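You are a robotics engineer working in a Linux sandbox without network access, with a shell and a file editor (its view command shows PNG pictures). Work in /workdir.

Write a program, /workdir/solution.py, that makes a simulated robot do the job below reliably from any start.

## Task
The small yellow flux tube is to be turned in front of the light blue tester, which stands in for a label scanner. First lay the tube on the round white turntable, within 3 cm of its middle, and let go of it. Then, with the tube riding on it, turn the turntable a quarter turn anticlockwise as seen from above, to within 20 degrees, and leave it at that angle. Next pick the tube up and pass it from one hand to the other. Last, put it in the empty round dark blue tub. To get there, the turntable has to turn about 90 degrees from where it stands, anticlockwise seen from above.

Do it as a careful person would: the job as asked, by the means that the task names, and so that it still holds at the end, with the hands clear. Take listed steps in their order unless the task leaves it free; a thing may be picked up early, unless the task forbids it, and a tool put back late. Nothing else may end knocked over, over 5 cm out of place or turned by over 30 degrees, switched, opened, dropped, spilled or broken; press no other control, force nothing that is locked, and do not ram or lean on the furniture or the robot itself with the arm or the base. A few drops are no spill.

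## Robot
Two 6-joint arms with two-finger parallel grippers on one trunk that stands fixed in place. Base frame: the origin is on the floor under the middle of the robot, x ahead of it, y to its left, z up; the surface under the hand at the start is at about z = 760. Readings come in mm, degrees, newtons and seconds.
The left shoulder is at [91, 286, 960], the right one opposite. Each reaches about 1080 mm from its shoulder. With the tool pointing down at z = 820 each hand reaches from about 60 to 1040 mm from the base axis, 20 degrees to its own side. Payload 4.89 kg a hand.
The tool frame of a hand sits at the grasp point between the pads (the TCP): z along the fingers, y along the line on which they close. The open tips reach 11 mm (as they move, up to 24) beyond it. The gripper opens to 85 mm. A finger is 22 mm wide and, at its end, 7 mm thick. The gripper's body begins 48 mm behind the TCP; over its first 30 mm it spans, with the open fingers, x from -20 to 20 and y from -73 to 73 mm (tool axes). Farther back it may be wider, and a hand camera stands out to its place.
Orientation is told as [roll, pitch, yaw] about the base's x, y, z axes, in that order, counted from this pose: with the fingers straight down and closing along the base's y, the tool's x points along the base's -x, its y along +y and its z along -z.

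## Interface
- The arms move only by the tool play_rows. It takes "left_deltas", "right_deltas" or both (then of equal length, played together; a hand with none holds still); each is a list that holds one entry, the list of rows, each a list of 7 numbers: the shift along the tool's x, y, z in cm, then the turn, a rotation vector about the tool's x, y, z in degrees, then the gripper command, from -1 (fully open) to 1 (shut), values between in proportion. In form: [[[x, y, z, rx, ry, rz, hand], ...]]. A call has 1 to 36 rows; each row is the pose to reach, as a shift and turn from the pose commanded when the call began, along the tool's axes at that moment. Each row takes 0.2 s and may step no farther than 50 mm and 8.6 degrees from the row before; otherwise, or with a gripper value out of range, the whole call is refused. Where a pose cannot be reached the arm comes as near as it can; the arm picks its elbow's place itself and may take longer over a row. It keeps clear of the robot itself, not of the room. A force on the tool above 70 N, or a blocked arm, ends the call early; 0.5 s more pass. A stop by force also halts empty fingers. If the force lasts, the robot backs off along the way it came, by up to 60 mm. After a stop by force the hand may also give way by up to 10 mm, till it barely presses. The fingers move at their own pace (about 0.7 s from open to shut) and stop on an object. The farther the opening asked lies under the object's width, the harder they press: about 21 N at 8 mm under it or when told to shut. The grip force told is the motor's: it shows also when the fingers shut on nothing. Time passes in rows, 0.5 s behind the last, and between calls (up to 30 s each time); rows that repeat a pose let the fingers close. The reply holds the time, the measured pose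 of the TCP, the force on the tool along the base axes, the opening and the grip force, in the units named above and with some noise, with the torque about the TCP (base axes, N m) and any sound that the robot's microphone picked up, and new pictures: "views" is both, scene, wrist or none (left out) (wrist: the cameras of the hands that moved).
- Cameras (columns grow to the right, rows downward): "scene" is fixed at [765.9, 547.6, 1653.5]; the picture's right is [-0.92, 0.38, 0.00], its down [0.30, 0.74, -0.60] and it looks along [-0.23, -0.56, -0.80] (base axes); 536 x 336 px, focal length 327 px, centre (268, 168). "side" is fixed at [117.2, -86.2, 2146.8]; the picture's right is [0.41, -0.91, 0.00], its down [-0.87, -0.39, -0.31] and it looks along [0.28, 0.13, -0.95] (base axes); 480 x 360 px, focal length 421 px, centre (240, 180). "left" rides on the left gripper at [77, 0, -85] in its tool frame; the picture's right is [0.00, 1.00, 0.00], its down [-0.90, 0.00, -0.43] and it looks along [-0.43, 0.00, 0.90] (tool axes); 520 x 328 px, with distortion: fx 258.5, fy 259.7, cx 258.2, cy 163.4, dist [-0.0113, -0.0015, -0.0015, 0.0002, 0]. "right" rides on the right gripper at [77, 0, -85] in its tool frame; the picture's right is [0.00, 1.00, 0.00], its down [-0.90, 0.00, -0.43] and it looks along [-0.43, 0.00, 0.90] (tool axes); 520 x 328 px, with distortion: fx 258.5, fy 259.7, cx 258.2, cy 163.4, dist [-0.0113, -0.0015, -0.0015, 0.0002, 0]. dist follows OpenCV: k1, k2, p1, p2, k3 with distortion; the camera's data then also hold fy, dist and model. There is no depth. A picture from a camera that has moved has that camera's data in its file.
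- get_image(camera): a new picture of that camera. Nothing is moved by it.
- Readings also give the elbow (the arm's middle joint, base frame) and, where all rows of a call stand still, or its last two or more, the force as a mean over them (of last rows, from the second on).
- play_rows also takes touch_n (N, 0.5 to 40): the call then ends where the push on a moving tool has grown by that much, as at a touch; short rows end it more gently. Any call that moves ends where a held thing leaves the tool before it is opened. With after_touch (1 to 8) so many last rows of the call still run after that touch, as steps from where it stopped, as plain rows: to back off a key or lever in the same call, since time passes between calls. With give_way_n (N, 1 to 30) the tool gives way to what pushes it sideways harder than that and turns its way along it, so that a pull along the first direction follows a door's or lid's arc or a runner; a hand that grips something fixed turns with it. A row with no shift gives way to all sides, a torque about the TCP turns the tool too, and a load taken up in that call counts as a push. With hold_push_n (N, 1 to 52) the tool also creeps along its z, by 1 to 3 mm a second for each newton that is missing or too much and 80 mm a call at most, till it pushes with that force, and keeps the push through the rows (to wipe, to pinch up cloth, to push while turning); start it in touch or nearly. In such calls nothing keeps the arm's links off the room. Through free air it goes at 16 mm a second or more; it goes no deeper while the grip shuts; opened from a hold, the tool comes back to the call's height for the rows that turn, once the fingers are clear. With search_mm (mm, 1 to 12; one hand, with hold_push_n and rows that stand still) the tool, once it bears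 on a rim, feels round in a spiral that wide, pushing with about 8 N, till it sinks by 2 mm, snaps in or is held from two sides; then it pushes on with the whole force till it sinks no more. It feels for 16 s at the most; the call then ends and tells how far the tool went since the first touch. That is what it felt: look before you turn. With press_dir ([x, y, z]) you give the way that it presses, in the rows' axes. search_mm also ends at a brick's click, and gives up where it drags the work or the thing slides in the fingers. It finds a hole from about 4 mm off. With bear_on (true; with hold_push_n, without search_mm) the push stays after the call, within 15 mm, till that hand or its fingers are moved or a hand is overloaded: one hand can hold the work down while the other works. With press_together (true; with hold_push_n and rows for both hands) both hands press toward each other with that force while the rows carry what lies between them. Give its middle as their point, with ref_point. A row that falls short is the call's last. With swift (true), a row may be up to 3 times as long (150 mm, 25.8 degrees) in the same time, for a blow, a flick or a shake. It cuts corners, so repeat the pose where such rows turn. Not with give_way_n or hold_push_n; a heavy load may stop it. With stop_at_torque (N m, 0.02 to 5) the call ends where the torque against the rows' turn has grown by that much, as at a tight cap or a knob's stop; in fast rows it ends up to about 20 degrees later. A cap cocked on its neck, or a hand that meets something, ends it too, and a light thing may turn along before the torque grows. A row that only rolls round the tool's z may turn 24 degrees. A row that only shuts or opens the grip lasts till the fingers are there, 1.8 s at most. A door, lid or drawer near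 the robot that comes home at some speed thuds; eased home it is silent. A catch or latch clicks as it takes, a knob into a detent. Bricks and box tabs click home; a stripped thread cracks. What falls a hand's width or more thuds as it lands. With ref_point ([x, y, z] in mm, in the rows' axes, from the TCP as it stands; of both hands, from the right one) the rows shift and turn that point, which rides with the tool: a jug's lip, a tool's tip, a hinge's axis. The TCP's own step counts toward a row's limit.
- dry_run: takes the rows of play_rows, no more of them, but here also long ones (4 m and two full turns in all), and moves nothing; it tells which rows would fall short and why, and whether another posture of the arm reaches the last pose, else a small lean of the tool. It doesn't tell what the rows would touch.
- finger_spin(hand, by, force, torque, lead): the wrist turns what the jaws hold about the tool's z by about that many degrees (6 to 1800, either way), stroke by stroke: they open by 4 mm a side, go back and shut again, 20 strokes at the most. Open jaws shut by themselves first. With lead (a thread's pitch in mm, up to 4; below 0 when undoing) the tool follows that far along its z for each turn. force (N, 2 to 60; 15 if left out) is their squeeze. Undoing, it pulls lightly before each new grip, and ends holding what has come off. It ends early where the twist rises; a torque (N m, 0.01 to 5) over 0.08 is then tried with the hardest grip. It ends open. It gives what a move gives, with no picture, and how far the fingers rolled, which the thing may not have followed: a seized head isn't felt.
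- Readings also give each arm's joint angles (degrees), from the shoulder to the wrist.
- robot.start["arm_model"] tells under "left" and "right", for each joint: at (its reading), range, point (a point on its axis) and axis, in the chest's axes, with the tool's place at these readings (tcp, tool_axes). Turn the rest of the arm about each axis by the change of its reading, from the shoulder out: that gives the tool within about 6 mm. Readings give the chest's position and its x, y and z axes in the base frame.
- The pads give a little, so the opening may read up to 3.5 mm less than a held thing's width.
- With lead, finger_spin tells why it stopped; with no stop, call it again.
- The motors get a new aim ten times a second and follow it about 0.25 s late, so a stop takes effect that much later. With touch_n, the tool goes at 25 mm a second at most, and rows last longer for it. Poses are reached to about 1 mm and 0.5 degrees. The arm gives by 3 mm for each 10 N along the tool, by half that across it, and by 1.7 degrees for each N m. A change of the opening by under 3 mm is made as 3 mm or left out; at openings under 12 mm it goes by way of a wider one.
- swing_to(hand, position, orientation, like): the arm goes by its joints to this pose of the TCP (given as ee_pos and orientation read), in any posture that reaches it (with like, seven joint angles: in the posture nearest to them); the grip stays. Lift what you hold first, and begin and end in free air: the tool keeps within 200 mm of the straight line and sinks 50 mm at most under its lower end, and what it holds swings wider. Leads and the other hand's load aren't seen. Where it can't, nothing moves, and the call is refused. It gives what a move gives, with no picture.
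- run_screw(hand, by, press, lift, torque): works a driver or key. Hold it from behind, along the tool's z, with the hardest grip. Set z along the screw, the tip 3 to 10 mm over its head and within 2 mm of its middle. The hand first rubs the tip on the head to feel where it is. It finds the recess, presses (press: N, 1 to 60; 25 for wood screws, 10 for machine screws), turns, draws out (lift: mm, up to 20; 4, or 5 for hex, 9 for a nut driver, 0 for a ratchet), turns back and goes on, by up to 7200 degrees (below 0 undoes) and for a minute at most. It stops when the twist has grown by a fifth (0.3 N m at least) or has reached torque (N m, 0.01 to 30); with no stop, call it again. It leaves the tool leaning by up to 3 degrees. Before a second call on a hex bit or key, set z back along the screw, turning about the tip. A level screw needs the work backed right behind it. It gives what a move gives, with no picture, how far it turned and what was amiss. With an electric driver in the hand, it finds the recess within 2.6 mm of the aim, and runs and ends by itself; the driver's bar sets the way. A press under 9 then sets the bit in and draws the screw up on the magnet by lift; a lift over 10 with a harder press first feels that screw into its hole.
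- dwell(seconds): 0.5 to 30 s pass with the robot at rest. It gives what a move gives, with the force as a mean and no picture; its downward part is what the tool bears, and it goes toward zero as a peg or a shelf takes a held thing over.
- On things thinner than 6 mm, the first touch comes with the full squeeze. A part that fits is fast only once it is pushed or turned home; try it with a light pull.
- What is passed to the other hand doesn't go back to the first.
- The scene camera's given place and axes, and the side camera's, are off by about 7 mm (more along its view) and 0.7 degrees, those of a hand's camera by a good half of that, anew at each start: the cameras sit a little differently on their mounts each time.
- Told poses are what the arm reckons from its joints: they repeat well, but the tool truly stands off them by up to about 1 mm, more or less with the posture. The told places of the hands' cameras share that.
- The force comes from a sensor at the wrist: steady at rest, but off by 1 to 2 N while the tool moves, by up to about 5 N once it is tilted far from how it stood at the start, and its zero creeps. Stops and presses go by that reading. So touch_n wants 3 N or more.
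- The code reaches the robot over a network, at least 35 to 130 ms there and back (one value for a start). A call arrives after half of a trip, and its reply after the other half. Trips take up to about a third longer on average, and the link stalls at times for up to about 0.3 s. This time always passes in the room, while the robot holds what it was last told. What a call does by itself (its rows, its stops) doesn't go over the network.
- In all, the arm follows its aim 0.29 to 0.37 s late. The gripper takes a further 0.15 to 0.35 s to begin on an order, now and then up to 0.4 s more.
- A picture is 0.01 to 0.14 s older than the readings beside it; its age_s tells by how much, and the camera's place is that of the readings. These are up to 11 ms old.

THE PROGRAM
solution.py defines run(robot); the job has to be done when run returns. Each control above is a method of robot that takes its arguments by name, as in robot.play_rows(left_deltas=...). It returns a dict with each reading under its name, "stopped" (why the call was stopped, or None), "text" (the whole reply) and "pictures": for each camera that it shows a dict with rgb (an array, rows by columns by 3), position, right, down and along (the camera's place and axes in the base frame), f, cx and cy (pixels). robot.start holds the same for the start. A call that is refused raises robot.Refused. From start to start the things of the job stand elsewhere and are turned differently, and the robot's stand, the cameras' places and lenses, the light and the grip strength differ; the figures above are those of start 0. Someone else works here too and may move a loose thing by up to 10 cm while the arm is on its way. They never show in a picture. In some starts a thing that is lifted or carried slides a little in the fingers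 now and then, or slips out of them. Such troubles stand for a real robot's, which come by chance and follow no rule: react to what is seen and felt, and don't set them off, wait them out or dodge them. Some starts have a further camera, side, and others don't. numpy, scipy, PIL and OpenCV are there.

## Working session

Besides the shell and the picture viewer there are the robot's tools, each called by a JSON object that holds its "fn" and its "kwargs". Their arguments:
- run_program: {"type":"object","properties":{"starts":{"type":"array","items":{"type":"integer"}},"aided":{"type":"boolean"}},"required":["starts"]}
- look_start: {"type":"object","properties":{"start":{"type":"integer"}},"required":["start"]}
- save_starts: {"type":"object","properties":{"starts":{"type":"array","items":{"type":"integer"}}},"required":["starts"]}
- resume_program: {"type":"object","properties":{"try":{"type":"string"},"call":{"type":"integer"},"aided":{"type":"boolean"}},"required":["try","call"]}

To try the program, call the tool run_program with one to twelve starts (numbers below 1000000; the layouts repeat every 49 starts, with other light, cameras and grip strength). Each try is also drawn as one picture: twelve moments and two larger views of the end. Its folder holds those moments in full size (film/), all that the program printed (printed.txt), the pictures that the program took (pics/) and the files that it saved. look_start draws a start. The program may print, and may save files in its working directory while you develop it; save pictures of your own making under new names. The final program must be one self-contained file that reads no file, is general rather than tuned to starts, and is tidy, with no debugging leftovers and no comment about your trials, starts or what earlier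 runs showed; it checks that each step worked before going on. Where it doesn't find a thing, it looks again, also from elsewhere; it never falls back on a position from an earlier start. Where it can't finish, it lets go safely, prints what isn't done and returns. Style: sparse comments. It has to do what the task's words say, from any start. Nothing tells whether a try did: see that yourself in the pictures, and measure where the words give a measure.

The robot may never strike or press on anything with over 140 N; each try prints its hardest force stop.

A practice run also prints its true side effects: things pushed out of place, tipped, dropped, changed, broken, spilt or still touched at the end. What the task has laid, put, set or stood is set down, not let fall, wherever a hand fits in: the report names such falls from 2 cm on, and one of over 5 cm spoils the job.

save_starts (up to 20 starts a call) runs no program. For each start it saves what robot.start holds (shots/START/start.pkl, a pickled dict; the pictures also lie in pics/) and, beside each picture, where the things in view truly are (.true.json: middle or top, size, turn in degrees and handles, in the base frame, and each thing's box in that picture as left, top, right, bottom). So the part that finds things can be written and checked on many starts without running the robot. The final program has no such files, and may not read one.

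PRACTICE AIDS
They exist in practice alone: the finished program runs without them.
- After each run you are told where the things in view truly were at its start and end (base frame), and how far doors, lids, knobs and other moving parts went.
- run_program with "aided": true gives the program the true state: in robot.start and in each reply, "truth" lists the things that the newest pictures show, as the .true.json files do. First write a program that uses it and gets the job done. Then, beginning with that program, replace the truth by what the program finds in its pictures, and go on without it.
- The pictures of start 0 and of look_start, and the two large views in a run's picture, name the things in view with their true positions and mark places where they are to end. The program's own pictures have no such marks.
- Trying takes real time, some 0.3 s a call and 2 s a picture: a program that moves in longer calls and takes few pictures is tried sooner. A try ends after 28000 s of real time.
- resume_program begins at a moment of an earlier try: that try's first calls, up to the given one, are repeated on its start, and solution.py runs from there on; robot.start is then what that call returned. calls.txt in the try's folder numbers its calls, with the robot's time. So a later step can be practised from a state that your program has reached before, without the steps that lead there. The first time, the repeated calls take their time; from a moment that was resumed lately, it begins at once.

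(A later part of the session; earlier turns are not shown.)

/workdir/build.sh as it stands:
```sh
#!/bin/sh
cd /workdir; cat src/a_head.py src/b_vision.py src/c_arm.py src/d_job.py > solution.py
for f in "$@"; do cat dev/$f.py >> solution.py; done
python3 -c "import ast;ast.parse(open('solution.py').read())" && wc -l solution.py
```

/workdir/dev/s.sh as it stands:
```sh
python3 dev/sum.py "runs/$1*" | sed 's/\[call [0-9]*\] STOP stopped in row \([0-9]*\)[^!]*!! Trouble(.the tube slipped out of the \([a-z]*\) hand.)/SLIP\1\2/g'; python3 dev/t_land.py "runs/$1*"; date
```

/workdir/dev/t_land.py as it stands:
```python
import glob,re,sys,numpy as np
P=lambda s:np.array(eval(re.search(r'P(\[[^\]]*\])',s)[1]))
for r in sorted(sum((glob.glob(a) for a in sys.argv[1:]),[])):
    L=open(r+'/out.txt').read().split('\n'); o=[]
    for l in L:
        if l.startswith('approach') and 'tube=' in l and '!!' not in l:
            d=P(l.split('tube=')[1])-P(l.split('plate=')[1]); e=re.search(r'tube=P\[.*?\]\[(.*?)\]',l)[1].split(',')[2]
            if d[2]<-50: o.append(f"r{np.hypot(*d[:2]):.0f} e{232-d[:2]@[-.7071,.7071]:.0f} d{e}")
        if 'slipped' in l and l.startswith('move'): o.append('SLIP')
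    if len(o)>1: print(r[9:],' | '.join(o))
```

```bash
cd /workdir && sed -n 330,830p solution.py
```

```text
        wrist = pose.back(self.hand_length).place - self.shoulder
        return bearing(wrist) - np.degrees(np.arcsin(np.clip(self.wrist_aside / flat_distance(wrist, 0), -1, 1)))

    def lack(self, pose):
        """By how much the arm is too short for this pose, if the elbow is to keep a little bend."""
        wrist = pose.back(self.hand_length).place - self.shoulder
        across = heading(self.facing(pose) + 90)
        link = np.cross(pose.axes[:, 2], across)
        forearm_end = wrist - self.wrist_length * link / np.linalg.norm(link)
        return np.linalg.norm(np.cross(forearm_end, across)) - 0.985 * self.length

    def within_reach(self, pose):
        while self.lack(pose) > 0:
            pose = pose.moved(10 * heading(bearing(self.shoulder - pose.place)))
        return pose

    def grips_tube(self):
        return 1.5 < self.opening < 27 and self.readings[f"{self.name}_grip_force"] > 5

    def check_grip(self):
        if self.held is not None and not self.grips_tube():
            self.lost, self.held = self.pose * self.held, None
            raise Trouble(f"the tube slipped out of the {self.name} hand")

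    def play(self, poses, **options):
        """Returns why the arm stopped early, if it did."""
        for first in range(0, len(poses), 36):
            steps = [self.pose.inverse() * pose for pose in poses[first:first + 36]]
            rows = [np.r_[s.place / 10, turn_of(s.axes), 1 - self.asked / 42.5].tolist() for s in steps]
            self.readings.update(self.robot.play_rows(**{f"{self.name}_deltas": [rows]}, **options))
            stopped = self.readings["stopped"]
            if stopped and self.held is not None:
                self.readings.update(self.robot.dwell(seconds=0.5))
            self.check_grip()
            if stopped:
                return stopped
        return None

    def path(self, goal, step, eased):
        """Turns are counted from the upright hand, so that the wrist never passes through a half turn."""
        start, upright = self.pose, downward(0)
        a, b = turn_of(start.axes @ upright), turn_of(goal.axes @ upright)
        rows = max(start.gap(goal)[0] / step, np.linalg.norm(b - a) / 8, 1) * (1.5 if eased else 1)
        t = np.linspace(0, 1, int(np.ceil(rows)) + 1)[1:]
        t = np.r_[t * t * (3 - 2 * t) if eased else t, 1]
        return [Pose(start.place + k * (goal.place - start.place), turned_by(a + k * (b - a)) @ upright) for k in t]

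    def move(self, goal, step=45.0):
        for _ in range(2):
            stopped = self.play(self.path(goal, step, True))
            if stopped:
                raise Trouble(f"the {self.name} arm was stopped: {stopped}")
            if self.pose.near(goal, 5, 3):
                return
        raise Trouble(f"the {self.name} arm can't reach {goal.place.round()}")

    def feel(self, goal, step=2.0, force=3.0):
        """Moves slowly; tells whether it touched something on the way."""
        return bool(self.play(self.path(goal, step, False), touch_n=force))

    def creep(self, goal):
        if self.feel(goal, 5.0, 6.0):
            raise Trouble(f"something is in the way of the {self.name} hand")

    def rise(self, z):
        if self.pose.place[2] < z - 5:
            self.move(self.within_reach(self.pose.back_to(z)))

    def grip(self, opening):
        self.asked, self.held = opening, None
        self.play([self.pose] * 2)
        if abs(self.opening - opening) > 3 and not self.grips_tube():
            self.readings.update(self.robot.dwell(seconds=0.7))

    def release(self):
        self.grip(max(self.opening + 7, 20))

    def look(self):
        picture = self.robot.get_image(camera=self.name)["pictures"][self.name]
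        return View(picture, self.pose.axes @ self.camera_shift)

    def see_held(self, expected):
        """The tube's pose in the tool frame, where it may have slid or swung between the pads; None if unseen."""
        view = self.look()
        found = []
        for swing, slide in itertools.product((0, 30, -30), (0, 8, -8, 16, -16)):
            guess = self.pose * Pose(PAD, rot("y", swing)) * expected.moved(-PAD) * Pose([slide, 0, 0])
            found.append(fit_tube(view, guess, [8, 4, 5, 4, 15, 2]))
            if found[-1][1] > 0.82:
                break
        tube = best(found, 0.55)
        return tube and self.pose.inverse() * tube

    def take_hold(self, expected):
        self.grip(0)
        if not self.grips_tube():
            self.grip(OPEN)
            raise Trouble(f"the {self.name} hand missed the tube")
        self.held = expected

    def follow_held(self):
        self.held = self.see_held(self.held) or self.held

    def calibrate(self, surface):
        """The tube just gripped lies on this surface, midway between the pads: the rest is the camera's offset."""
        too_high = (self.pose * self.held).place[2] - TUBE_HALF - surface
        error = np.clip([0, -self.held.place[1], -too_high / self.pose.axes[2, 2]], -12, 12)
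        self.camera_shift = self.camera_shift + error
        self.held = self.held.moved(error)


class Job:
    PASS_YAW = -105.0

    def __init__(self, robot):
        self.robot = robot
        readings = dict(robot.start)
        self.giver = Arm(robot, readings, "left", [520, 400, 1100])
        self.taker = Arm(robot, readings, "right", [470, -330, 1100])
        self.fixed_cameras = [name for name in ("scene", "side") if name in robot.start["pictures"]]
        views = [View(picture) for picture in robot.start["pictures"].values()]
        self.plate = best((f for view in views for f in plates_in(view)), 0.5)
        self.tub = best((f for view in views for f in tubs_in(view)), 0.3)
        self.tube = best((f for view in views for f in self.lying_tubes(view)), 0.7)
        self.tried = []
        self.laid_direction = None
        self.turned = 0.0
        self.passed = False

    @property
    def clear_z(self):
        return (self.plate.place[2] if self.plate else BENCH_Z + STAND_HEIGHT) + 85

    def travel(self, arm, goal):
        arm.rise(self.clear_z)
        arm.move(goal)

    def park(self, arm):
        if not arm.pose.near(arm.rest, 10, 5):
            self.travel(arm, arm.rest)

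    def on_plate(self, tube):
        return (self.plate is not None and flat_distance(tube.place, self.plate.place) < PLATE_R + 15
                and tube.place[2] > self.plate.place[2] - 20)

    def lying_tubes(self, view):
        yield from tubes_in(view, BENCH_Z)
        if self.plate and view.eye[2] > self.plate.place[2] + 50:
            yield from (f for f in tubes_in(view, self.plate.place[2]) if self.on_plate(f[0]))

    def viewpoints(self, arm, finder, last, above):
        """Over where the thing was last seen, then over what the fixed cameras show, then all round."""
        if last:
            yield above(last)
        self.park(arm)
        pictures = [self.robot.get_image(camera=name)["pictures"][name] for name in self.fixed_cameras]
        found = [f for picture in pictures for f in finder(View(picture)) if f[1] > 0.45]
        for pose, _ in sorted(found, key=lambda f: -f[1])[:3]:
            yield above(pose)
        if self.plate:
            for yaw in (-90, 0, 90):
                yield Pose(self.plate.place - 110 * heading(yaw) + 150 * UP, downward(yaw))
        for x, y in ((800, 350), (550, 300), (400, 50), (400, -180), (700, -150), (900, 50)):
            yield Pose([x, y, self.clear_z + 100], downward(0))

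    def search(self, arm, what, finder, least, last, above):
        idle = self.taker if arm is self.giver else self.giver
        self.park(idle)
        for viewpoint in map(arm.within_reach, self.viewpoints(arm, finder, last, above)):
            if flat_distance(viewpoint.place, idle.rest.place) > 250:
                self.travel(arm, viewpoint)
                found = best(finder(arm.look()), least)
                if found:
                    return found
        raise Trouble(f"the {what} can't be found")

    def over_plate(self, yaw, plate=None):
        return Pose((plate or self.plate).place + 90 * UP, downward(yaw))

    def view_plate(self, arm, yaw):
        """Goes over the turntable, also if that has been moved, and returns the picture."""
        for _ in range(3):
            self.travel(arm, self.over_plate(yaw))
            view, before = arm.look(), self.plate
            self.plate = best(plates_in(view), 0.45) or self.search(
                arm, "turntable", plates_in, 0.45, None, lambda plate: self.over_plate(yaw, plate))
            if self.plate.gap(before)[0] < 20:
                return view
        raise Trouble("the turntable isn't seen at one place")

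    def survey(self):
        """Two views of the turntable with the hand turned between them give the hand camera's offset."""
        arm = self.giver
        arm.asked = OPEN
        self.plate = self.search(arm, "turntable", plates_in, 0.45, self.plate, lambda p: self.over_plate(20, p))
        sights = []
        for yaw in (20, -100):
            self.view_plate(arm, yaw)
            sights.append((arm.pose.axes[:2, :2], self.plate.place[:2]))
        (axes_a, a), (axes_b, b) = sights
        shift = np.r_[np.linalg.solve(axes_a - axes_b, b - a), 0]
        if np.linalg.norm(shift) > 18:
            raise Trouble("the turntable isn't seen at one place")
        arm.camera_shift = arm.camera_shift + shift
        self.plate = self.plate.moved(arm.pose.axes @ shift)

    def clearance(self, points):
        posts = [(self.plate, PLATE_R, -PLATE_THICK, 0), (self.plate, STAND_R, -STAND_HEIGHT, 0)]
        posts += [(self.tub, TUB_R, 0, TUB_HEIGHT)] if self.tub else []
        gaps = []
        for pose, radius, low, high in posts:
            z = points[:, 2] - pose.place[2]
            gaps.append(np.max([flat_distance(points, pose.place) - radius, low - z, z - high], axis=0).min())
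        return min(gaps)

    def want(self, arm, hand):
        """By how much the hand lacks reach or room to come in to this pose; below zero, there is some to spare."""
        lack = max(arm.lack(hand), arm.lack(hand.back_to(self.clear_z)))
        if hand.place[2] > self.plate.place[2]:
            return lack
        shape = hand_shape(arm.asked)
        return max(lack, 10 - self.clearance(np.vstack([hand.back(d).points(shape) for d in range(0, 200, 12)])))

    def choose(self, arm, hands):
        """Of these (cost, pose), the best once room, reach, failed tries and the hand's present pose are counted."""
        least, chosen = np.inf, None
        for cost, hand in sorted(hands, key=lambda h: h[0]):
            yaw = bearing(-hand.axes[:, 0])
            if cost < least and max(abs(yaw), abs(yaw - arm.facing(hand))) < 160:
                cost += 0.05 * abs(yaw) + 100 * max(0, self.want(arm, hand))
                cost += 70 * sum(hand.near(tried, 15, 8) for tried in self.tried)
                cost += 0 if arm.pose.near(hand.back(LOOK), 20, 8) else 30
                if cost < least:
                    least, chosen = cost, hand
        return chosen

    @staticmethod
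    def grasps(tube, along, tail_down):
        """Hand poses with the tube's edges between the pads and the fingertips on the surface.

        along: the best place on the tube; tail_down: how far its tail should hang once the hand is upright."""
        pitches = (0, 15, -15, 30, -30, 40, -40)
        twists = ((0, 0), (0, 25), (0, -25), (10, 0), (-10, 0))
        for flip, spot, pitch, (roll, skew) in itertools.product((1, -1), {along, -5, 3, 14}, pitches, twists):
            yaw = tube.direction() + 90 * (1 - flip) + skew
            hand = Pose(tube.points([spot, 0, 0]), downward(yaw, pitch, roll)).back(PAD[2])
            hand = hand.moved((tube.place[2] - TUBE_HALF - hand.points(tips(OPEN))[:, 2].min()) * UP)
            yield abs(flip * pitch - tail_down) + 3 * abs(roll) + abs(skew) + 6 * abs(spot - along), hand

    def shoulder_grasps(self, tube):
        """For passing it on, the tube is best held at its shoulder, with the cap toward the camera."""
        for cost, hand in self.grasps(tube, 14, 0):
            yield cost + (0 if hand.axes[:, 0] @ tube.axes[:, 0] > 0 else 60), hand

    def find_tube(self, arm, hands):
        if arm.lost:
            surface = self.plate.place[2] if self.on_plate(arm.lost) else BENCH_Z
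            self.tube = Pose(arm.lost.place, rot("z", arm.lost.direction())).at_height(surface + TUBE_HALF)
            arm.lost = None
        self.tube = self.search(arm, "tube", self.lying_tubes, 0.75, self.tube,
                                lambda tube: self.choose(arm, hands(tube)).back_to(self.clear_z))

    def approach(self, arm, hands):
        """Comes in along the fingers' line until a close look agrees with the plan."""
        planned = None
        for _ in range(6):
            hand = self.choose(arm, hands(self.tube))
            if self.want(arm, hand) > 6:
                raise Trouble("the hand has no room at the tube")
            if planned and hand.near(planned, 8, 6):
                return hand
            if not arm.pose.near(hand.back(LOOK), 20, 8):
                self.travel(arm, arm.within_reach(hand.back_to(self.clear_z)))
            if arm.feel(hand.back(LOOK), 5, 6):
                self.tried.append(hand)
                raise Trouble("something is in the way to the tube")
            seen = best(self.lying_tubes(arm.look()), 0.7)
            planned = seen and hand
            if seen:
                self.tube = seen
            else:
                self.find_tube(arm, hands)
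        raise Trouble("the tube isn't seen at one place")

    def pick(self, arm, hands):
        arm.asked = OPEN
        self.find_tube(arm, hands)
        grasp = self.approach(arm, hands)
        self.tried.append(grasp)
        arm.creep(grasp.back(28))
        if not arm.feel(grasp.back(-15)):
            raise Trouble("the fingers find no surface under the tube")
        surface = arm.pose.points(tips(OPEN))[:, 2].min()
        arm.move(arm.pose.moved(2 * UP))
        tube = arm.pose.inverse() * self.tube
        into_line = turned_by(np.degrees(np.cross(tube.axes[:, 1], [0, np.sign(tube.axes[1, 1]), 0])))
        arm.take_hold(Pose(tube.place * [1, 0, 1], into_line @ tube.axes))
        arm.held = arm.see_held(arm.held)
        if arm.held is None:
            arm.grip(OPEN)
            raise Trouble("the tube isn't seen between the fingers")
        arm.calibrate(surface)
        self.tried.clear()

    def lift_inward(self, arm):
        """Where there is room, the tube rises toward a place beside the turntable, away from the bench's edge."""
        beside = self.plate.place + 190 * heading(bearing(self.plate.place - arm.shoulder) + 90)
        goal = arm.within_reach(Pose(beside, arm.pose.axes).at_height(self.clear_z))
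        shape = np.vstack([hand_shape(arm.opening), arm.held.points(TUBE)])
        swept = np.vstack([pose.points(shape) for pose in arm.path(goal, 10, False)])
        if flat_distance(goal.place, arm.pose.place) < 220 and self.clearance(swept) > 10:
            arm.move(goal)

    def set_on_plate(self, arm, turn_to_come):
        """Lays the tube in the middle, such that after the turn its tail points toward the other hand."""
        tail = bearing(-(downward(0) @ arm.held.axes)[:, 0]) + turn_to_come
        yaw = min(range(-130, 71, 5), key=lambda a: abs(wrap(tail + a - self.PASS_YAW)))
        self.view_plate(arm, yaw)
        arm.follow_held()
        sag = np.degrees(np.arctan(arm.held.axes[2, 0] / arm.held.axes[0, 0]))
        hand = Pose(self.plate.place, downward(yaw, np.clip(sag, -40, 40) if abs(sag) > 10 else 0))
        hand = hand.moved(hand.place - (hand * arm.held).place)
        lowest = np.vstack([(hand * arm.held).points(TUBE), hand.points(tips(arm.opening))])[:, 2].min()
        hand = hand.moved((self.plate.place[2] - lowest) * UP)
        arm.move(hand.moved(20 * UP), 25)
        if not arm.feel(hand.moved(-15 * UP)):
            raise Trouble("the turntable isn't felt under the tube")
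        self.tube = arm.pose * arm.held
        arm.grip(OPEN)

    def tube_on_plate(self):
        view = self.view_plate(self.giver, self.PASS_YAW)
        tube = best(tubes_in(view, self.plate.place[2]), 0.6)
        if tube is None or not self.on_plate(tube):
            raise Trouble("the tube isn't on the turntable")
        self.tube = tube
        return flat_distance(tube.place, self.plate.place)

    def lay(self):
        arm = self.giver
        if arm.held is None:
            self.pick(arm, lambda tube: self.grasps(tube, 3, 0))
            self.lift_inward(arm)
        self.set_on_plate(arm, 90)
        if self.tube_on_plate() > 20:
            raise Trouble("the tube isn't in the middle of the turntable")
        self.laid_direction = self.tube.direction()

    def drag_plate(self, angle):
        """Shut fingertips press lightly on the plate, clear of the tube, and lead it round."""
        arm = self.giver

        def at(a, height):
            return Pose(self.plate.place + 68 * heading(a) + height * UP, downward(wrap(a - 180)))

        first = 130 - angle / 2
        arm.asked = 0
        arm.move(at(first, 75))
        arm.move(at(first, 42), 25)
        if not arm.feel(at(first, 8)):
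            raise Trouble("the turntable isn't felt")
        height = arm.pose.place[2] - self.plate.place[2]
        arc = [at(a, height) for a in np.linspace(first, first + angle, int(abs(angle) / 3.4) + 2)]
        arm.play(arc[:1] * 3 + arc + arc[-1:] * 2, hold_push_n=7)
        self.turned += wrap(bearing(arm.pose.place - self.plate.place) - first)
        arm.move(arm.pose.moved(40 * UP), 20)
        arm.asked = OPEN

    def turn(self):
        """The tube that rides on the plate shows how far that has turned."""
        for _ in range(4):
            if abs(90 - self.turned) < 7:
                return
            self.drag_plate(np.clip(90 - self.turned, -95, 95))
            if self.tube_on_plate() < 25:
                self.turned = wrap(self.tube.direction() - self.laid_direction)
        if abs(90 - self.turned) > 12:
            raise Trouble(f"the turntable stands at {self.turned:.0f} degrees")

    def hand_over(self):
        giver, taker = self.giver, self.taker
        if self.passed:
            return
        if giver.held is None:
            self.pick(giver, self.shoulder_grasps)
        self.travel(giver, Pose(self.over_plate(0).place, downward(self.PASS_YAW, -25)))
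        giver.follow_held()
        tube = giver.pose * giver.held
        if giver.held.axes[0, 0] < 0.92 or giver.held.place[0] > -9:
            self.set_on_plate(giver, 0)
            raise Trouble("the tube's tail doesn't stand out of the hand")
        # The tail is taken by its flat faces: held by its edges, it rolls between the pads.
        meeting = (tube * Pose([-10, 0, -2], rot("zyz", [90, 90, -25]))).back(23)
        taker.asked = 34
        self.travel(taker, meeting.back(150))
        taker.move(meeting.back(45), 25)
        giver.check_grip()
        giver.follow_held()
        if (giver.pose * giver.held).gap(tube)[0] > 5:
            raise Trouble("the tube has slid in the hand")
        if taker.feel(meeting, 4, 5):
            raise Trouble("the hands touch")
        giver.check_grip()
        taker.take_hold(taker.pose.inverse() * giver.pose * giver.held)
        giver.grip(OPEN + 5)
        taker.check_grip()
        self.passed = True
        giver.move(giver.pose.moved(30 * UP - 50 * heading(self.PASS_YAW)), 25)

    def in_tub(self):
        arm = self.taker
        self.travel(arm, Pose(self.tub.place + [45, 0, 240], downward(0)))
        view = arm.look()
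        self.tub = best(tubs_in(view), 0.3) or self.tub
        patches = [view.on_level(np.argwhere(blob)[:, ::-1], BENCH_Z + 15) for blob in blobs(view.yellow(), 60)]
        return any(flat_distance(patch.mean(0), self.tub.place) < TUB_R for patch in patches)

    def over_tub(self, tub, height):
        """Knuckles in the middle of the tub, but shifted so that the tube too goes in."""
        hand = Pose(tub.place, downward(0)).at_height(BENCH_Z + height)
        if self.taker.held is None:
            return hand
        x = (hand * self.taker.held).points(TUBE)[:, 0] - tub.place[0]
        return hand.moved([np.clip(0, 12 - TUB_R - x.min(), TUB_R - 12 - x.max()), 0, 0])

    def put_in_tub(self):
        arm = self.taker
        if arm.held is None:
            if self.tub and self.in_tub():
                return
            self.pick(arm, lambda tube: self.grasps(tube, 10, 30))
        self.tub = self.search(arm, "tub", tubs_in, 0.33, self.tub, lambda tub: self.over_tub(tub, 230))
        arm.follow_held()
        for _ in range(4):
            arm.move(self.over_tub(self.tub, TUB_HEIGHT + 90), 30)
            seen = best(tubs_in(arm.look()), 0.3)
            if seen is None:
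                raise Trouble("the tub has gone from under the hand")
            before, self.tub = self.tub, seen
            if flat_distance(before.place, seen.place) < 5:
                break
        else:
            raise Trouble("the tub isn't seen at one place")
        arm.creep(self.over_tub(self.tub, TUB_HEIGHT + 5))
        arm.feel(self.over_tub(self.tub, TUB_HEIGHT - 20))
        arm.release()
        arm.move(arm.pose.moved(40 * UP), 8)
        if not self.in_tub():
            raise Trouble("the tube isn't in the tub")

    def withdraw(self):
        for arm in (self.taker, self.giver):
            if arm.held is None and not arm.pose.near(arm.rest, 10, 5):
                arm.move(arm.within_reach(arm.pose.back(60)), 20)

    def persist(self, step):
        for attempt in range(1, TRIES + 1):
            try:
                if attempt > 1:
                    self.withdraw()
                return step()
            except Trouble as trouble:
                if attempt == TRIES:
                    raise
                print(f"Trying again: {trouble}.")

    def let_go(self):
        for arm in sorted((self.taker, self.giver), key=lambda a: a.held is not None):
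            if arm.held is not None:
                arm.feel(arm.pose.at_height(BENCH_Z), 4)
                arm.release()
            self.park(arm)


def run(robot):
    job = Job(robot)
    steps = [("find the turntable", job.survey), ("lay the tube on it", job.lay), ("turn it a quarter", job.turn),
             ("pass the tube to the other hand", job.hand_over), ("put the tube in the tub", job.put_in_tub)]
    try:
        while steps:
            job.persist(steps[0][1])
            steps.pop(0)
        print(f"Done: the turntable was turned by {job.turned:.0f} degrees and the tube is in the tub.")
    except (Trouble, robot.Refused) as trouble:
        print(f"Not done: {'; '.join(name for name, _ in steps)} ({trouble}).")
    try:
        job.let_go()
    except (Trouble, robot.Refused) as trouble:
        print(f"The hands aren't back at rest: {trouble}.")
```

```bash
cd /workdir && (python3 -m pyflakes solution.py 2>&1 || true) && awk 'length>120{print FILENAME": "FNR": "length}' solution.py; python3 - <<'E'
import ast,re
src=open('solution.py').read()
t=ast.parse(src)
names=set()
for n in ast.walk(t):
    if isinstance(n,(ast.FunctionDef,ast.ClassDef)): names.add(n.name)
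for n in t.body:
    if isinstance(n,ast.Assign):
        for x in ast.walk(n.targets[0]):
            if isinstance(x,ast.Name): names.add(x.id)
for n in ast.walk(t):
    if isinstance(n,ast.Attribute) and isinstance(n.ctx,ast.Store): names.add(n.attr)
for k in sorted(names):
    c=len(re.findall(r'\b'+k+r'\b',src))
    if c<2: print('unused?',k,c)
print([l for l in src.splitlines() if '#' in l])
print('open(' in src, 'pickle' in src, 'truth' in src)
E
cat dev/trace.py | head -80; sh dev/s.sh 032 | head -60
```

```text
python3.13: No module named pyflakes
unused? __mul__ 1
['# Lengths are in mm, angles in degrees, places in the base frame.', 'LOOK = 68.0  # from this far back the hand takes its last look at the tube', "# The tube's frame: x toward the cap, y across its width. Sections: x, z, half width, half height.", "        self.held = None  # the tube's pose in the tool frame", "        self.lost = None  # the tube's pose when it slipped out", '        # The tail is taken by its flat faces: held by its edges, it rolls between the pads.']
False False False


# ---- development trace ----
_out = []
def _f(x):
    if isinstance(x, Pose):
        e = Rotation.from_matrix(x.axes).as_euler('xyz', degrees=True)
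        return f"P{x.place.round(1).tolist()}{e.round().astype(int).tolist()}".replace(' ', '')
    if isinstance(x, np.ndarray): return str(x.round(1).tolist())
    if isinstance(x, float): return f"{x:.2f}"
    if isinstance(x, (Arm, Job, View)): return getattr(x, 'name', '')
    if callable(x) or isinstance(x, list): return ''
    return str(x)[:110]
def _wrap(cls, name, extra=lambda *a: ''):
    fn = getattr(cls, name)
    def w(*a, **k):
        try:
            r = fn(*a, **k)
        except Exception as e:
            _out.append(f"{name} {' '.join(map(_f, a))} !! {e!r}"); raise
        _out.append(f"{name} {' '.join(map(_f, a))} -> {_f(r)} {extra(*a)}")
        return r
    setattr(cls, name, w)
_st = lambda s, *a: f"t={s.readings['time']} at{np.round(s.pose.place,1).tolist()} op={s.opening} g={s.readings[s.name+'_grip_force']} F={s.readings[s.name+'_contact_force']} {(s.readings['stopped'] or '')[:200]}"
for _n in ('move', 'feel', 'grip'): _wrap(Arm, _n, _st)
_wrap(Arm, 'see_held'); _wrap(Arm, 'calibrate', lambda s, *a: _f(s.camera_shift)); _wrap(Arm, 'check_grip') if 0 else None
for _n in ('survey', 'approach', 'tube_on_plate', 'turn', 'in_tub', 'drag_plate'):
    _wrap(Job, _n, lambda s, *a: f"plate={_f(s.plate)} tube={_f(s.tube)} tub={_f(s.tub)} turned={s.turned:.1f} shift={_f(s.giver.camera_shift)}")
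_best = best
def best(found, least):
    found = list(found); r = _best(found, least)
    _out.append(f"  best {[round(float(f[1]),2) for f in found]} least {least} -> {_f(r)}")
    return r
_run = run
class _Spy:
    def __init__(s, r): s._r = r; s.log = []; s.n = 0; s.last = r.start
    def __getattr__(s, k):
        a = getattr(s._r, k)
        if k not in ('play_rows', 'get_image', 'dwell'): return a
        def w(**kw):
            r = a(**kw); s.n += 1
            if k == 'get_image':
                c = kw['camera']; t = r.get('truth')
                _out.append(f"  [pic {len(s.log)} call {s.n}] {c} " + ' '.join(f"{x['name'][-4:]}={x.get('centre')},{x.get('now', x.get('yaw'))},{x.get('tilt','')}" for x in (t or []) if x['name'] in ('yellow flux tube', 'turntable', 'dark blue tub')))
                s.log.append(dict(tag='', cam=c, pic=r['pictures'][c], truth=t, state={q: v for q, v in s.last.items() if q not in ('pictures', 'truth', 'text', 'arm_model')}))
            else:
                s.last = r
                if r['stopped'] and 'as much as was asked' not in r['stopped']: _out.append(f"  [call {s.n}] STOP {r['stopped']}")
                for line in r['text'].split('\n'):
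                    if 'sound' in line or 'heard' in line: _out.append(f"  [call {s.n}] {line}")
            return r
        return w
def run(robot):
    import pickle, traceback
    spy = _Spy(robot)
    try: _run(spy)
    except Exception: print(traceback.format_exc())
    open('out.txt', 'w').write('\n'.join(_out)); pickle.dump(spy.log, open('log.pkl', 'wb'))
032_start218 mv2 drag90 r[8,0,4]p1 tubT833.6 op=20.0 tubmv8 | 0.45:0.79 0.75:0.96 0.7:0.93 0.55:0.88 0.6:0.97 0.33:0.76 0.3:0.63
032_start220 mv11 drag90 l[-6,-1,2]p3 r[3,4,1]p1 tubT833.7 op=19.9 tubmv6 | 0.45:0.81 0.75:1 0.7:0.92 0.55:0.71 0.6:0.98 0.33:0.64 0.3:0.59
032_start240 mv5 drag90 l[-3,-1,4]p-3 r[5,0,-2]p1 tubT831.0 op=19.6 tubmv15 | 0.45:0.6 0.75:0.99 0.7:0.96 0.55:0.89 0.6:0.99 0.33:0.7 0.3:0.54
032_start242 mv5 SLIP5left SLIP6left drag90 l[-3,0,4]p-4 tubT830.9 op=19.5 tubmv11 | 0.45:0.73 0.75:0.99 0.7:0.97 0.55:0.81 0.6:0.95 0.33:0.68 0.3:0.52
032_start254 mv3 SLIP7left l[-3,0,5]p5 drag90 l[-4,0,5]p-4 r[3,7,0]p1 tubT832.2 op=19.6 tubmv20 | 0.45:0.73 0.75:1 0.7:1 0.55:0.6 0.6:0.91 0.33:0.61 0.3:0.68
032_start260 mv5 l[-3,-1,6]p6 drag90 r[5,2,8]p0 tubT834.3 op=20.0 tubmv3 | 0.45:0.82 0.75:0.92 0.7:0.92 0.55:0.83 0.6:0.93 0.33:0.72 0.3:0.63
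032_start265 mv6 drag90 l[-3,-1,4]p-2 l[-3,0,5]p2 tubT832.2 op=19.6 tubmv6 | 0.45:0.66 0.75:0.95 0.7:0.96 0.55:0.83 0.6:0.93 0.33:0.63 0.3:0.62
032_start272 mv7 drag90 l[-4,0,5]p-4 tubT831.5 op=19.7 tubmv7 | 0.45:0.73 0.75:1 0.7:1 0.55:0.86 0.6:1 0.33:0.68 0.3:0.6
032_start274 mv7 drag90 l[-3,-1,4]p-4 r[2,-1,8]p-1 tubT832.8 op=20.3 tubmv9 | 0.45:0.68 0.75:0.99 0.7:0.99 0.55:0.9 0.6:0.97 0.33:0.58 0.3:0.58
032_start279 mv13 drag90 r[4,5,6]p0 tubT831.2 op=19.7 tubmv28 | 0.45:0.77 0.75:0.99 0.7:0.97 0.55:0.84 0.6:1 0.33:0.57 0.3:0.59
start220 r231 e95 d-45 | r186 e74 d-127
start242 r220 e196 d-45 | SLIP | r215 e181 d-43 | SLIP | r206 e165 d-46
start254 r244 e109 d-45 | SLIP | r248 e103 d-44
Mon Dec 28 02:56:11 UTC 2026
```

```bash
cd /workdir && cat > dev/noside.py <<'E'


_run2 = run
def run(robot):
    class _NoSide:
        def __init__(s, r):
            s._r = r
            s.start = dict(r.start)
            s.start["pictures"] = {k: v for k, v in r.start["pictures"].items() if k != "side"}
        def __getattr__(s, k): return getattr(s._r, k)
    _run2(_NoSide(robot))
E
./build.sh trace noside
```

```text
887 solution.py
```

{"fn": "run_program", "kwargs": {"starts": [241,231,273,102]}}

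```text
start 241: the program ran to its end; ended at 146 s after 70 calls; force stops 0; side effects: none; picture: runs/033_start241/film.png
truly, at the start (base frame, mm): yellow flux tube middle [902.0, 277.0, 767.0], turned -45.0 degrees; turntable plate top [757.0, 92.0, 912.0], turned -135.0 degrees; turntable middle [757.0, 92.0, 906.0], turned to 0.0 degrees (shut 0.0, open 360.0); dark blue tub middle [367.0, -66.0, 803.0], turned -109.0 degrees; turntable base middle [757.0, 92.0, 895.0], turned -135.0 degrees; red test probe middle [467.0, -254.0, 769.0], turned 135.0 degrees
truly, at the end (base frame, mm): yellow flux tube middle [376.0, -52.0, 774.0], turned 143.0 degrees; turntable plate top [757.0, 92.0, 912.0], turned -50.0 degrees; turntable middle [757.0, 92.0, 906.0], turned to 85.1 degrees (shut 0.0, open 360.0); dark blue tub middle [367.0, -66.0, 803.0], turned -109.0 degrees; red test probe middle [467.0, -254.0, 769.0], turned 135.0 degrees; probe lead middle [648.0, -374.0, 764.0]; test voltage dial middle [757.0, -439.0, 820.0], turned to 0.0 degrees (shut 0.0, open 100.0); turntable base middle [757.0, 92.0, 895.0], turned -135.0 degrees
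truly, parts that move: turntable turns from 0 (shut) to 360 (open) degrees: 0 at the start, 0 to 85.1 on the way, 85.1 at the end; test voltage dial turns from 0 (shut) to 100 (open) degrees: 0 at the start, 0 to 0 on the way, 0 at the end; coil tester power key slides from 0 (shut) to 2 (open) mm: -0 at the start, -0 to -0 on the way, -0 at the end; coil tester test key slides from 0 (shut) to 2 (open) mm: -0 at the start, -0 to -0 on the way, -0 at the end
Done: the turntable was turned by 85 degrees and the tube is in the tub.

start 231: the program ran to its end; ended at 142 s after 70 calls; force stops 0; side effects: none; picture: runs/033_start231/film.png
truly, at the start (base frame, mm): yellow flux tube middle [822.0, 259.0, 767.0], turned -45.0 degrees; turntable plate top [792.0, 57.0, 912.0], turned -135.0 degrees; turntable middle [792.0, 57.0, 906.0], turned to 0.0 degrees (shut 0.0, open 360.0); dark blue tub middle [388.0, -119.0, 803.0], turned 6.0 degrees; turntable base middle [792.0, 57.0, 895.0], turned -135.0 degrees; red test probe middle [503.0, -290.0, 769.0], turned 135.0 degrees; unwound stator core middle [792.0, 57.0, 825.0], turned -135.0 degrees; earth lead middle [800.0, -252.0, 766.0]
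truly, at the end (base frame, mm): yellow flux tube middle [382.0, -117.0, 769.0], turned -173.0 degrees; turntable plate top [792.0, 57.0, 912.0], turned -46.0 degrees; turntable middle [792.0, 57.0, 906.0], turned to 88.7 degrees (shut 0.0, open 360.0); dark blue tub middle [389.0, -119.0, 803.0], turned 6.0 degrees; red test probe middle [503.0, -290.0, 769.0], turned 135.0 degrees; probe lead middle [683.0, -409.0, 764.0]
truly, parts that move: turntable turns from 0 (shut) to 360 (open) degrees: 0 at the start, 0 to 88.7 on the way, 88.7 at the end; coil tester power key slides from 0 (shut) to 2 (open) mm: -0 at the start, -0 to -0 on the way, -0 at the end; coil tester test key slides from 0 (shut) to 2 (open) mm: -0 at the start, -0 to -0 on the way, -0 at the end
Done: the turntable was turned by 88 degrees and the tube is in the tub.

start 273: the program ran to its end; ended at 140 s after 70 calls; force stops 0; side effects: none; picture: runs/033_start273/film.png
truly, at the start (base frame, mm): yellow flux tube middle [848.0, 312.0, 767.0], turned -45.0 degrees; turntable plate top [792.0, 127.0, 912.0], turned -135.0 degrees; turntable middle [792.0, 127.0, 906.0], turned to 0.0 degrees (shut 0.0, open 360.0); dark blue tub middle [392.0, -44.0, 803.0], turned -10.0 degrees; red test probe middle [503.0, -219.0, 769.0], turned 135.0 degrees; turntable base middle [792.0, 127.0, 895.0], turned -135.0 degrees; earth lead middle [800.0, -182.0, 766.0]; probe lead middle [683.0, -339.0, 764.0]; unwound stator core middle [792.0, 127.0, 825.0], turned -135.0 degrees
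truly, at the end (base frame, mm): yellow flux tube middle [391.0, -30.0, 771.0], turned -180.0 degrees; turntable plate top [792.0, 127.0, 912.0], turned -49.0 degrees; turntable middle [792.0, 127.0, 906.0], turned to 85.8 degrees (shut 0.0, open 360.0); dark blue tub middle [393.0, -44.0, 803.0], turned -10.0 degrees; red test probe middle [503.0, -219.0, 769.0], turned 135.0 degrees; probe lead middle [683.0, -339.0, 764.0]; test voltage dial middle [792.0, -403.0, 820.0], turned to 0.0 degrees (shut 0.0, open 100.0); turntable base middle [792.0, 127.0, 895.0], turned -135.0 degrees
truly, parts that move: turntable turns from 0 (shut) to 360 (open) degrees: 0 at the start, 0 to 85.8 on the way, 85.8 at the end; test voltage dial turns from 0 (shut) to 100 (open) degrees: 0 at the start, 0 to 0 on the way, 0 at the end; coil tester power key slides from 0 (shut) to 2 (open) mm: -0 at the start, -0 to -0 on the way, -0 at the end; coil tester test key slides from 0 (shut) to 2 (open) mm: -0 at the start, -0 to -0 on the way, -0 at the end
Done: the turntable was turned by 85 degrees and the tube is in the tub.

start 102: the program ran to its end; ended at 198 s after 96 calls; force stops 0; side effects: none; picture: runs/033_start102/film.png
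truly, at the start (base frame, mm): yellow flux tube middle [810.0, 375.0, 767.0], turned -45.0 degrees; turntable plate top [757.0, 92.0, 912.0], turned -135.0 degrees; turntable middle [757.0, 92.0, 906.0], turned to 0.0 degrees (shut 0.0, open 360.0); dark blue tub middle [424.0, -92.0, 803.0], turned 146.0 degrees; turntable base middle [757.0, 92.0, 895.0], turned -135.0 degrees; red test probe middle [467.0, -254.0, 769.0], turned 135.0 degrees; unwound stator core middle [757.0, 92.0, 825.0], turned -135.0 degrees
truly, at the end (base frame, mm): yellow flux tube middle [428.0, -90.0, 773.0], turned 154.0 degrees; turntable plate top [757.0, 92.0, 912.0], turned -48.0 degrees; turntable middle [757.0, 92.0, 906.0], turned to 86.8 degrees (shut 0.0, open 360.0); dark blue tub middle [425.0, -92.0, 803.0], turned 146.0 degrees; red test probe middle [467.0, -254.0, 769.0], turned 135.0 degrees; probe lead middle [648.0, -374.0, 764.0]; test voltage dial middle [757.0, -439.0, 820.0], turned to 0.0 degrees (shut 0.0, open 100.0); turntable base middle [757.0, 92.0, 895.0], turned -135.0 degrees
truly, parts that move: turntable turns from 0 (shut) to 360 (open) degrees: 0 at the start, 0 to 86.8 on the way, 86.8 at the end; test voltage dial turns from 0 (shut) to 100 (open) degrees: 0 at the start, 0 to 0 on the way, 0 at the end; coil tester power key slides from 0 (shut) to 2 (open) mm: -0 at the start, -0 to -0 on the way, -0 at the end; coil tester test key slides from 0 (shut) to 2 (open) mm: -0 at the start, -0 to -0 on the way, -0 at the end
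Trying again: the tube slipped out of the left hand.
Trying again: the tube slipped out of the left hand.
Done: the turntable was turned by 88 degrees and the tube is in the tub.
```

```bash
cd /workdir && ./build.sh && md5sum solution.py && tail -5 solution.py && cp solution.py dev/final_candidate.py
```

```text
818 solution.py
5f8ebbf9414b655f6061eea3e126b16b  solution.py
        print(f"Not done: {'; '.join(name for name, _ in steps)} ({trouble}).")
    try:
        job.let_go()
    except (Trouble, robot.Refused) as trouble:
        print(f"The hands aren't back at rest: {trouble}.")
```

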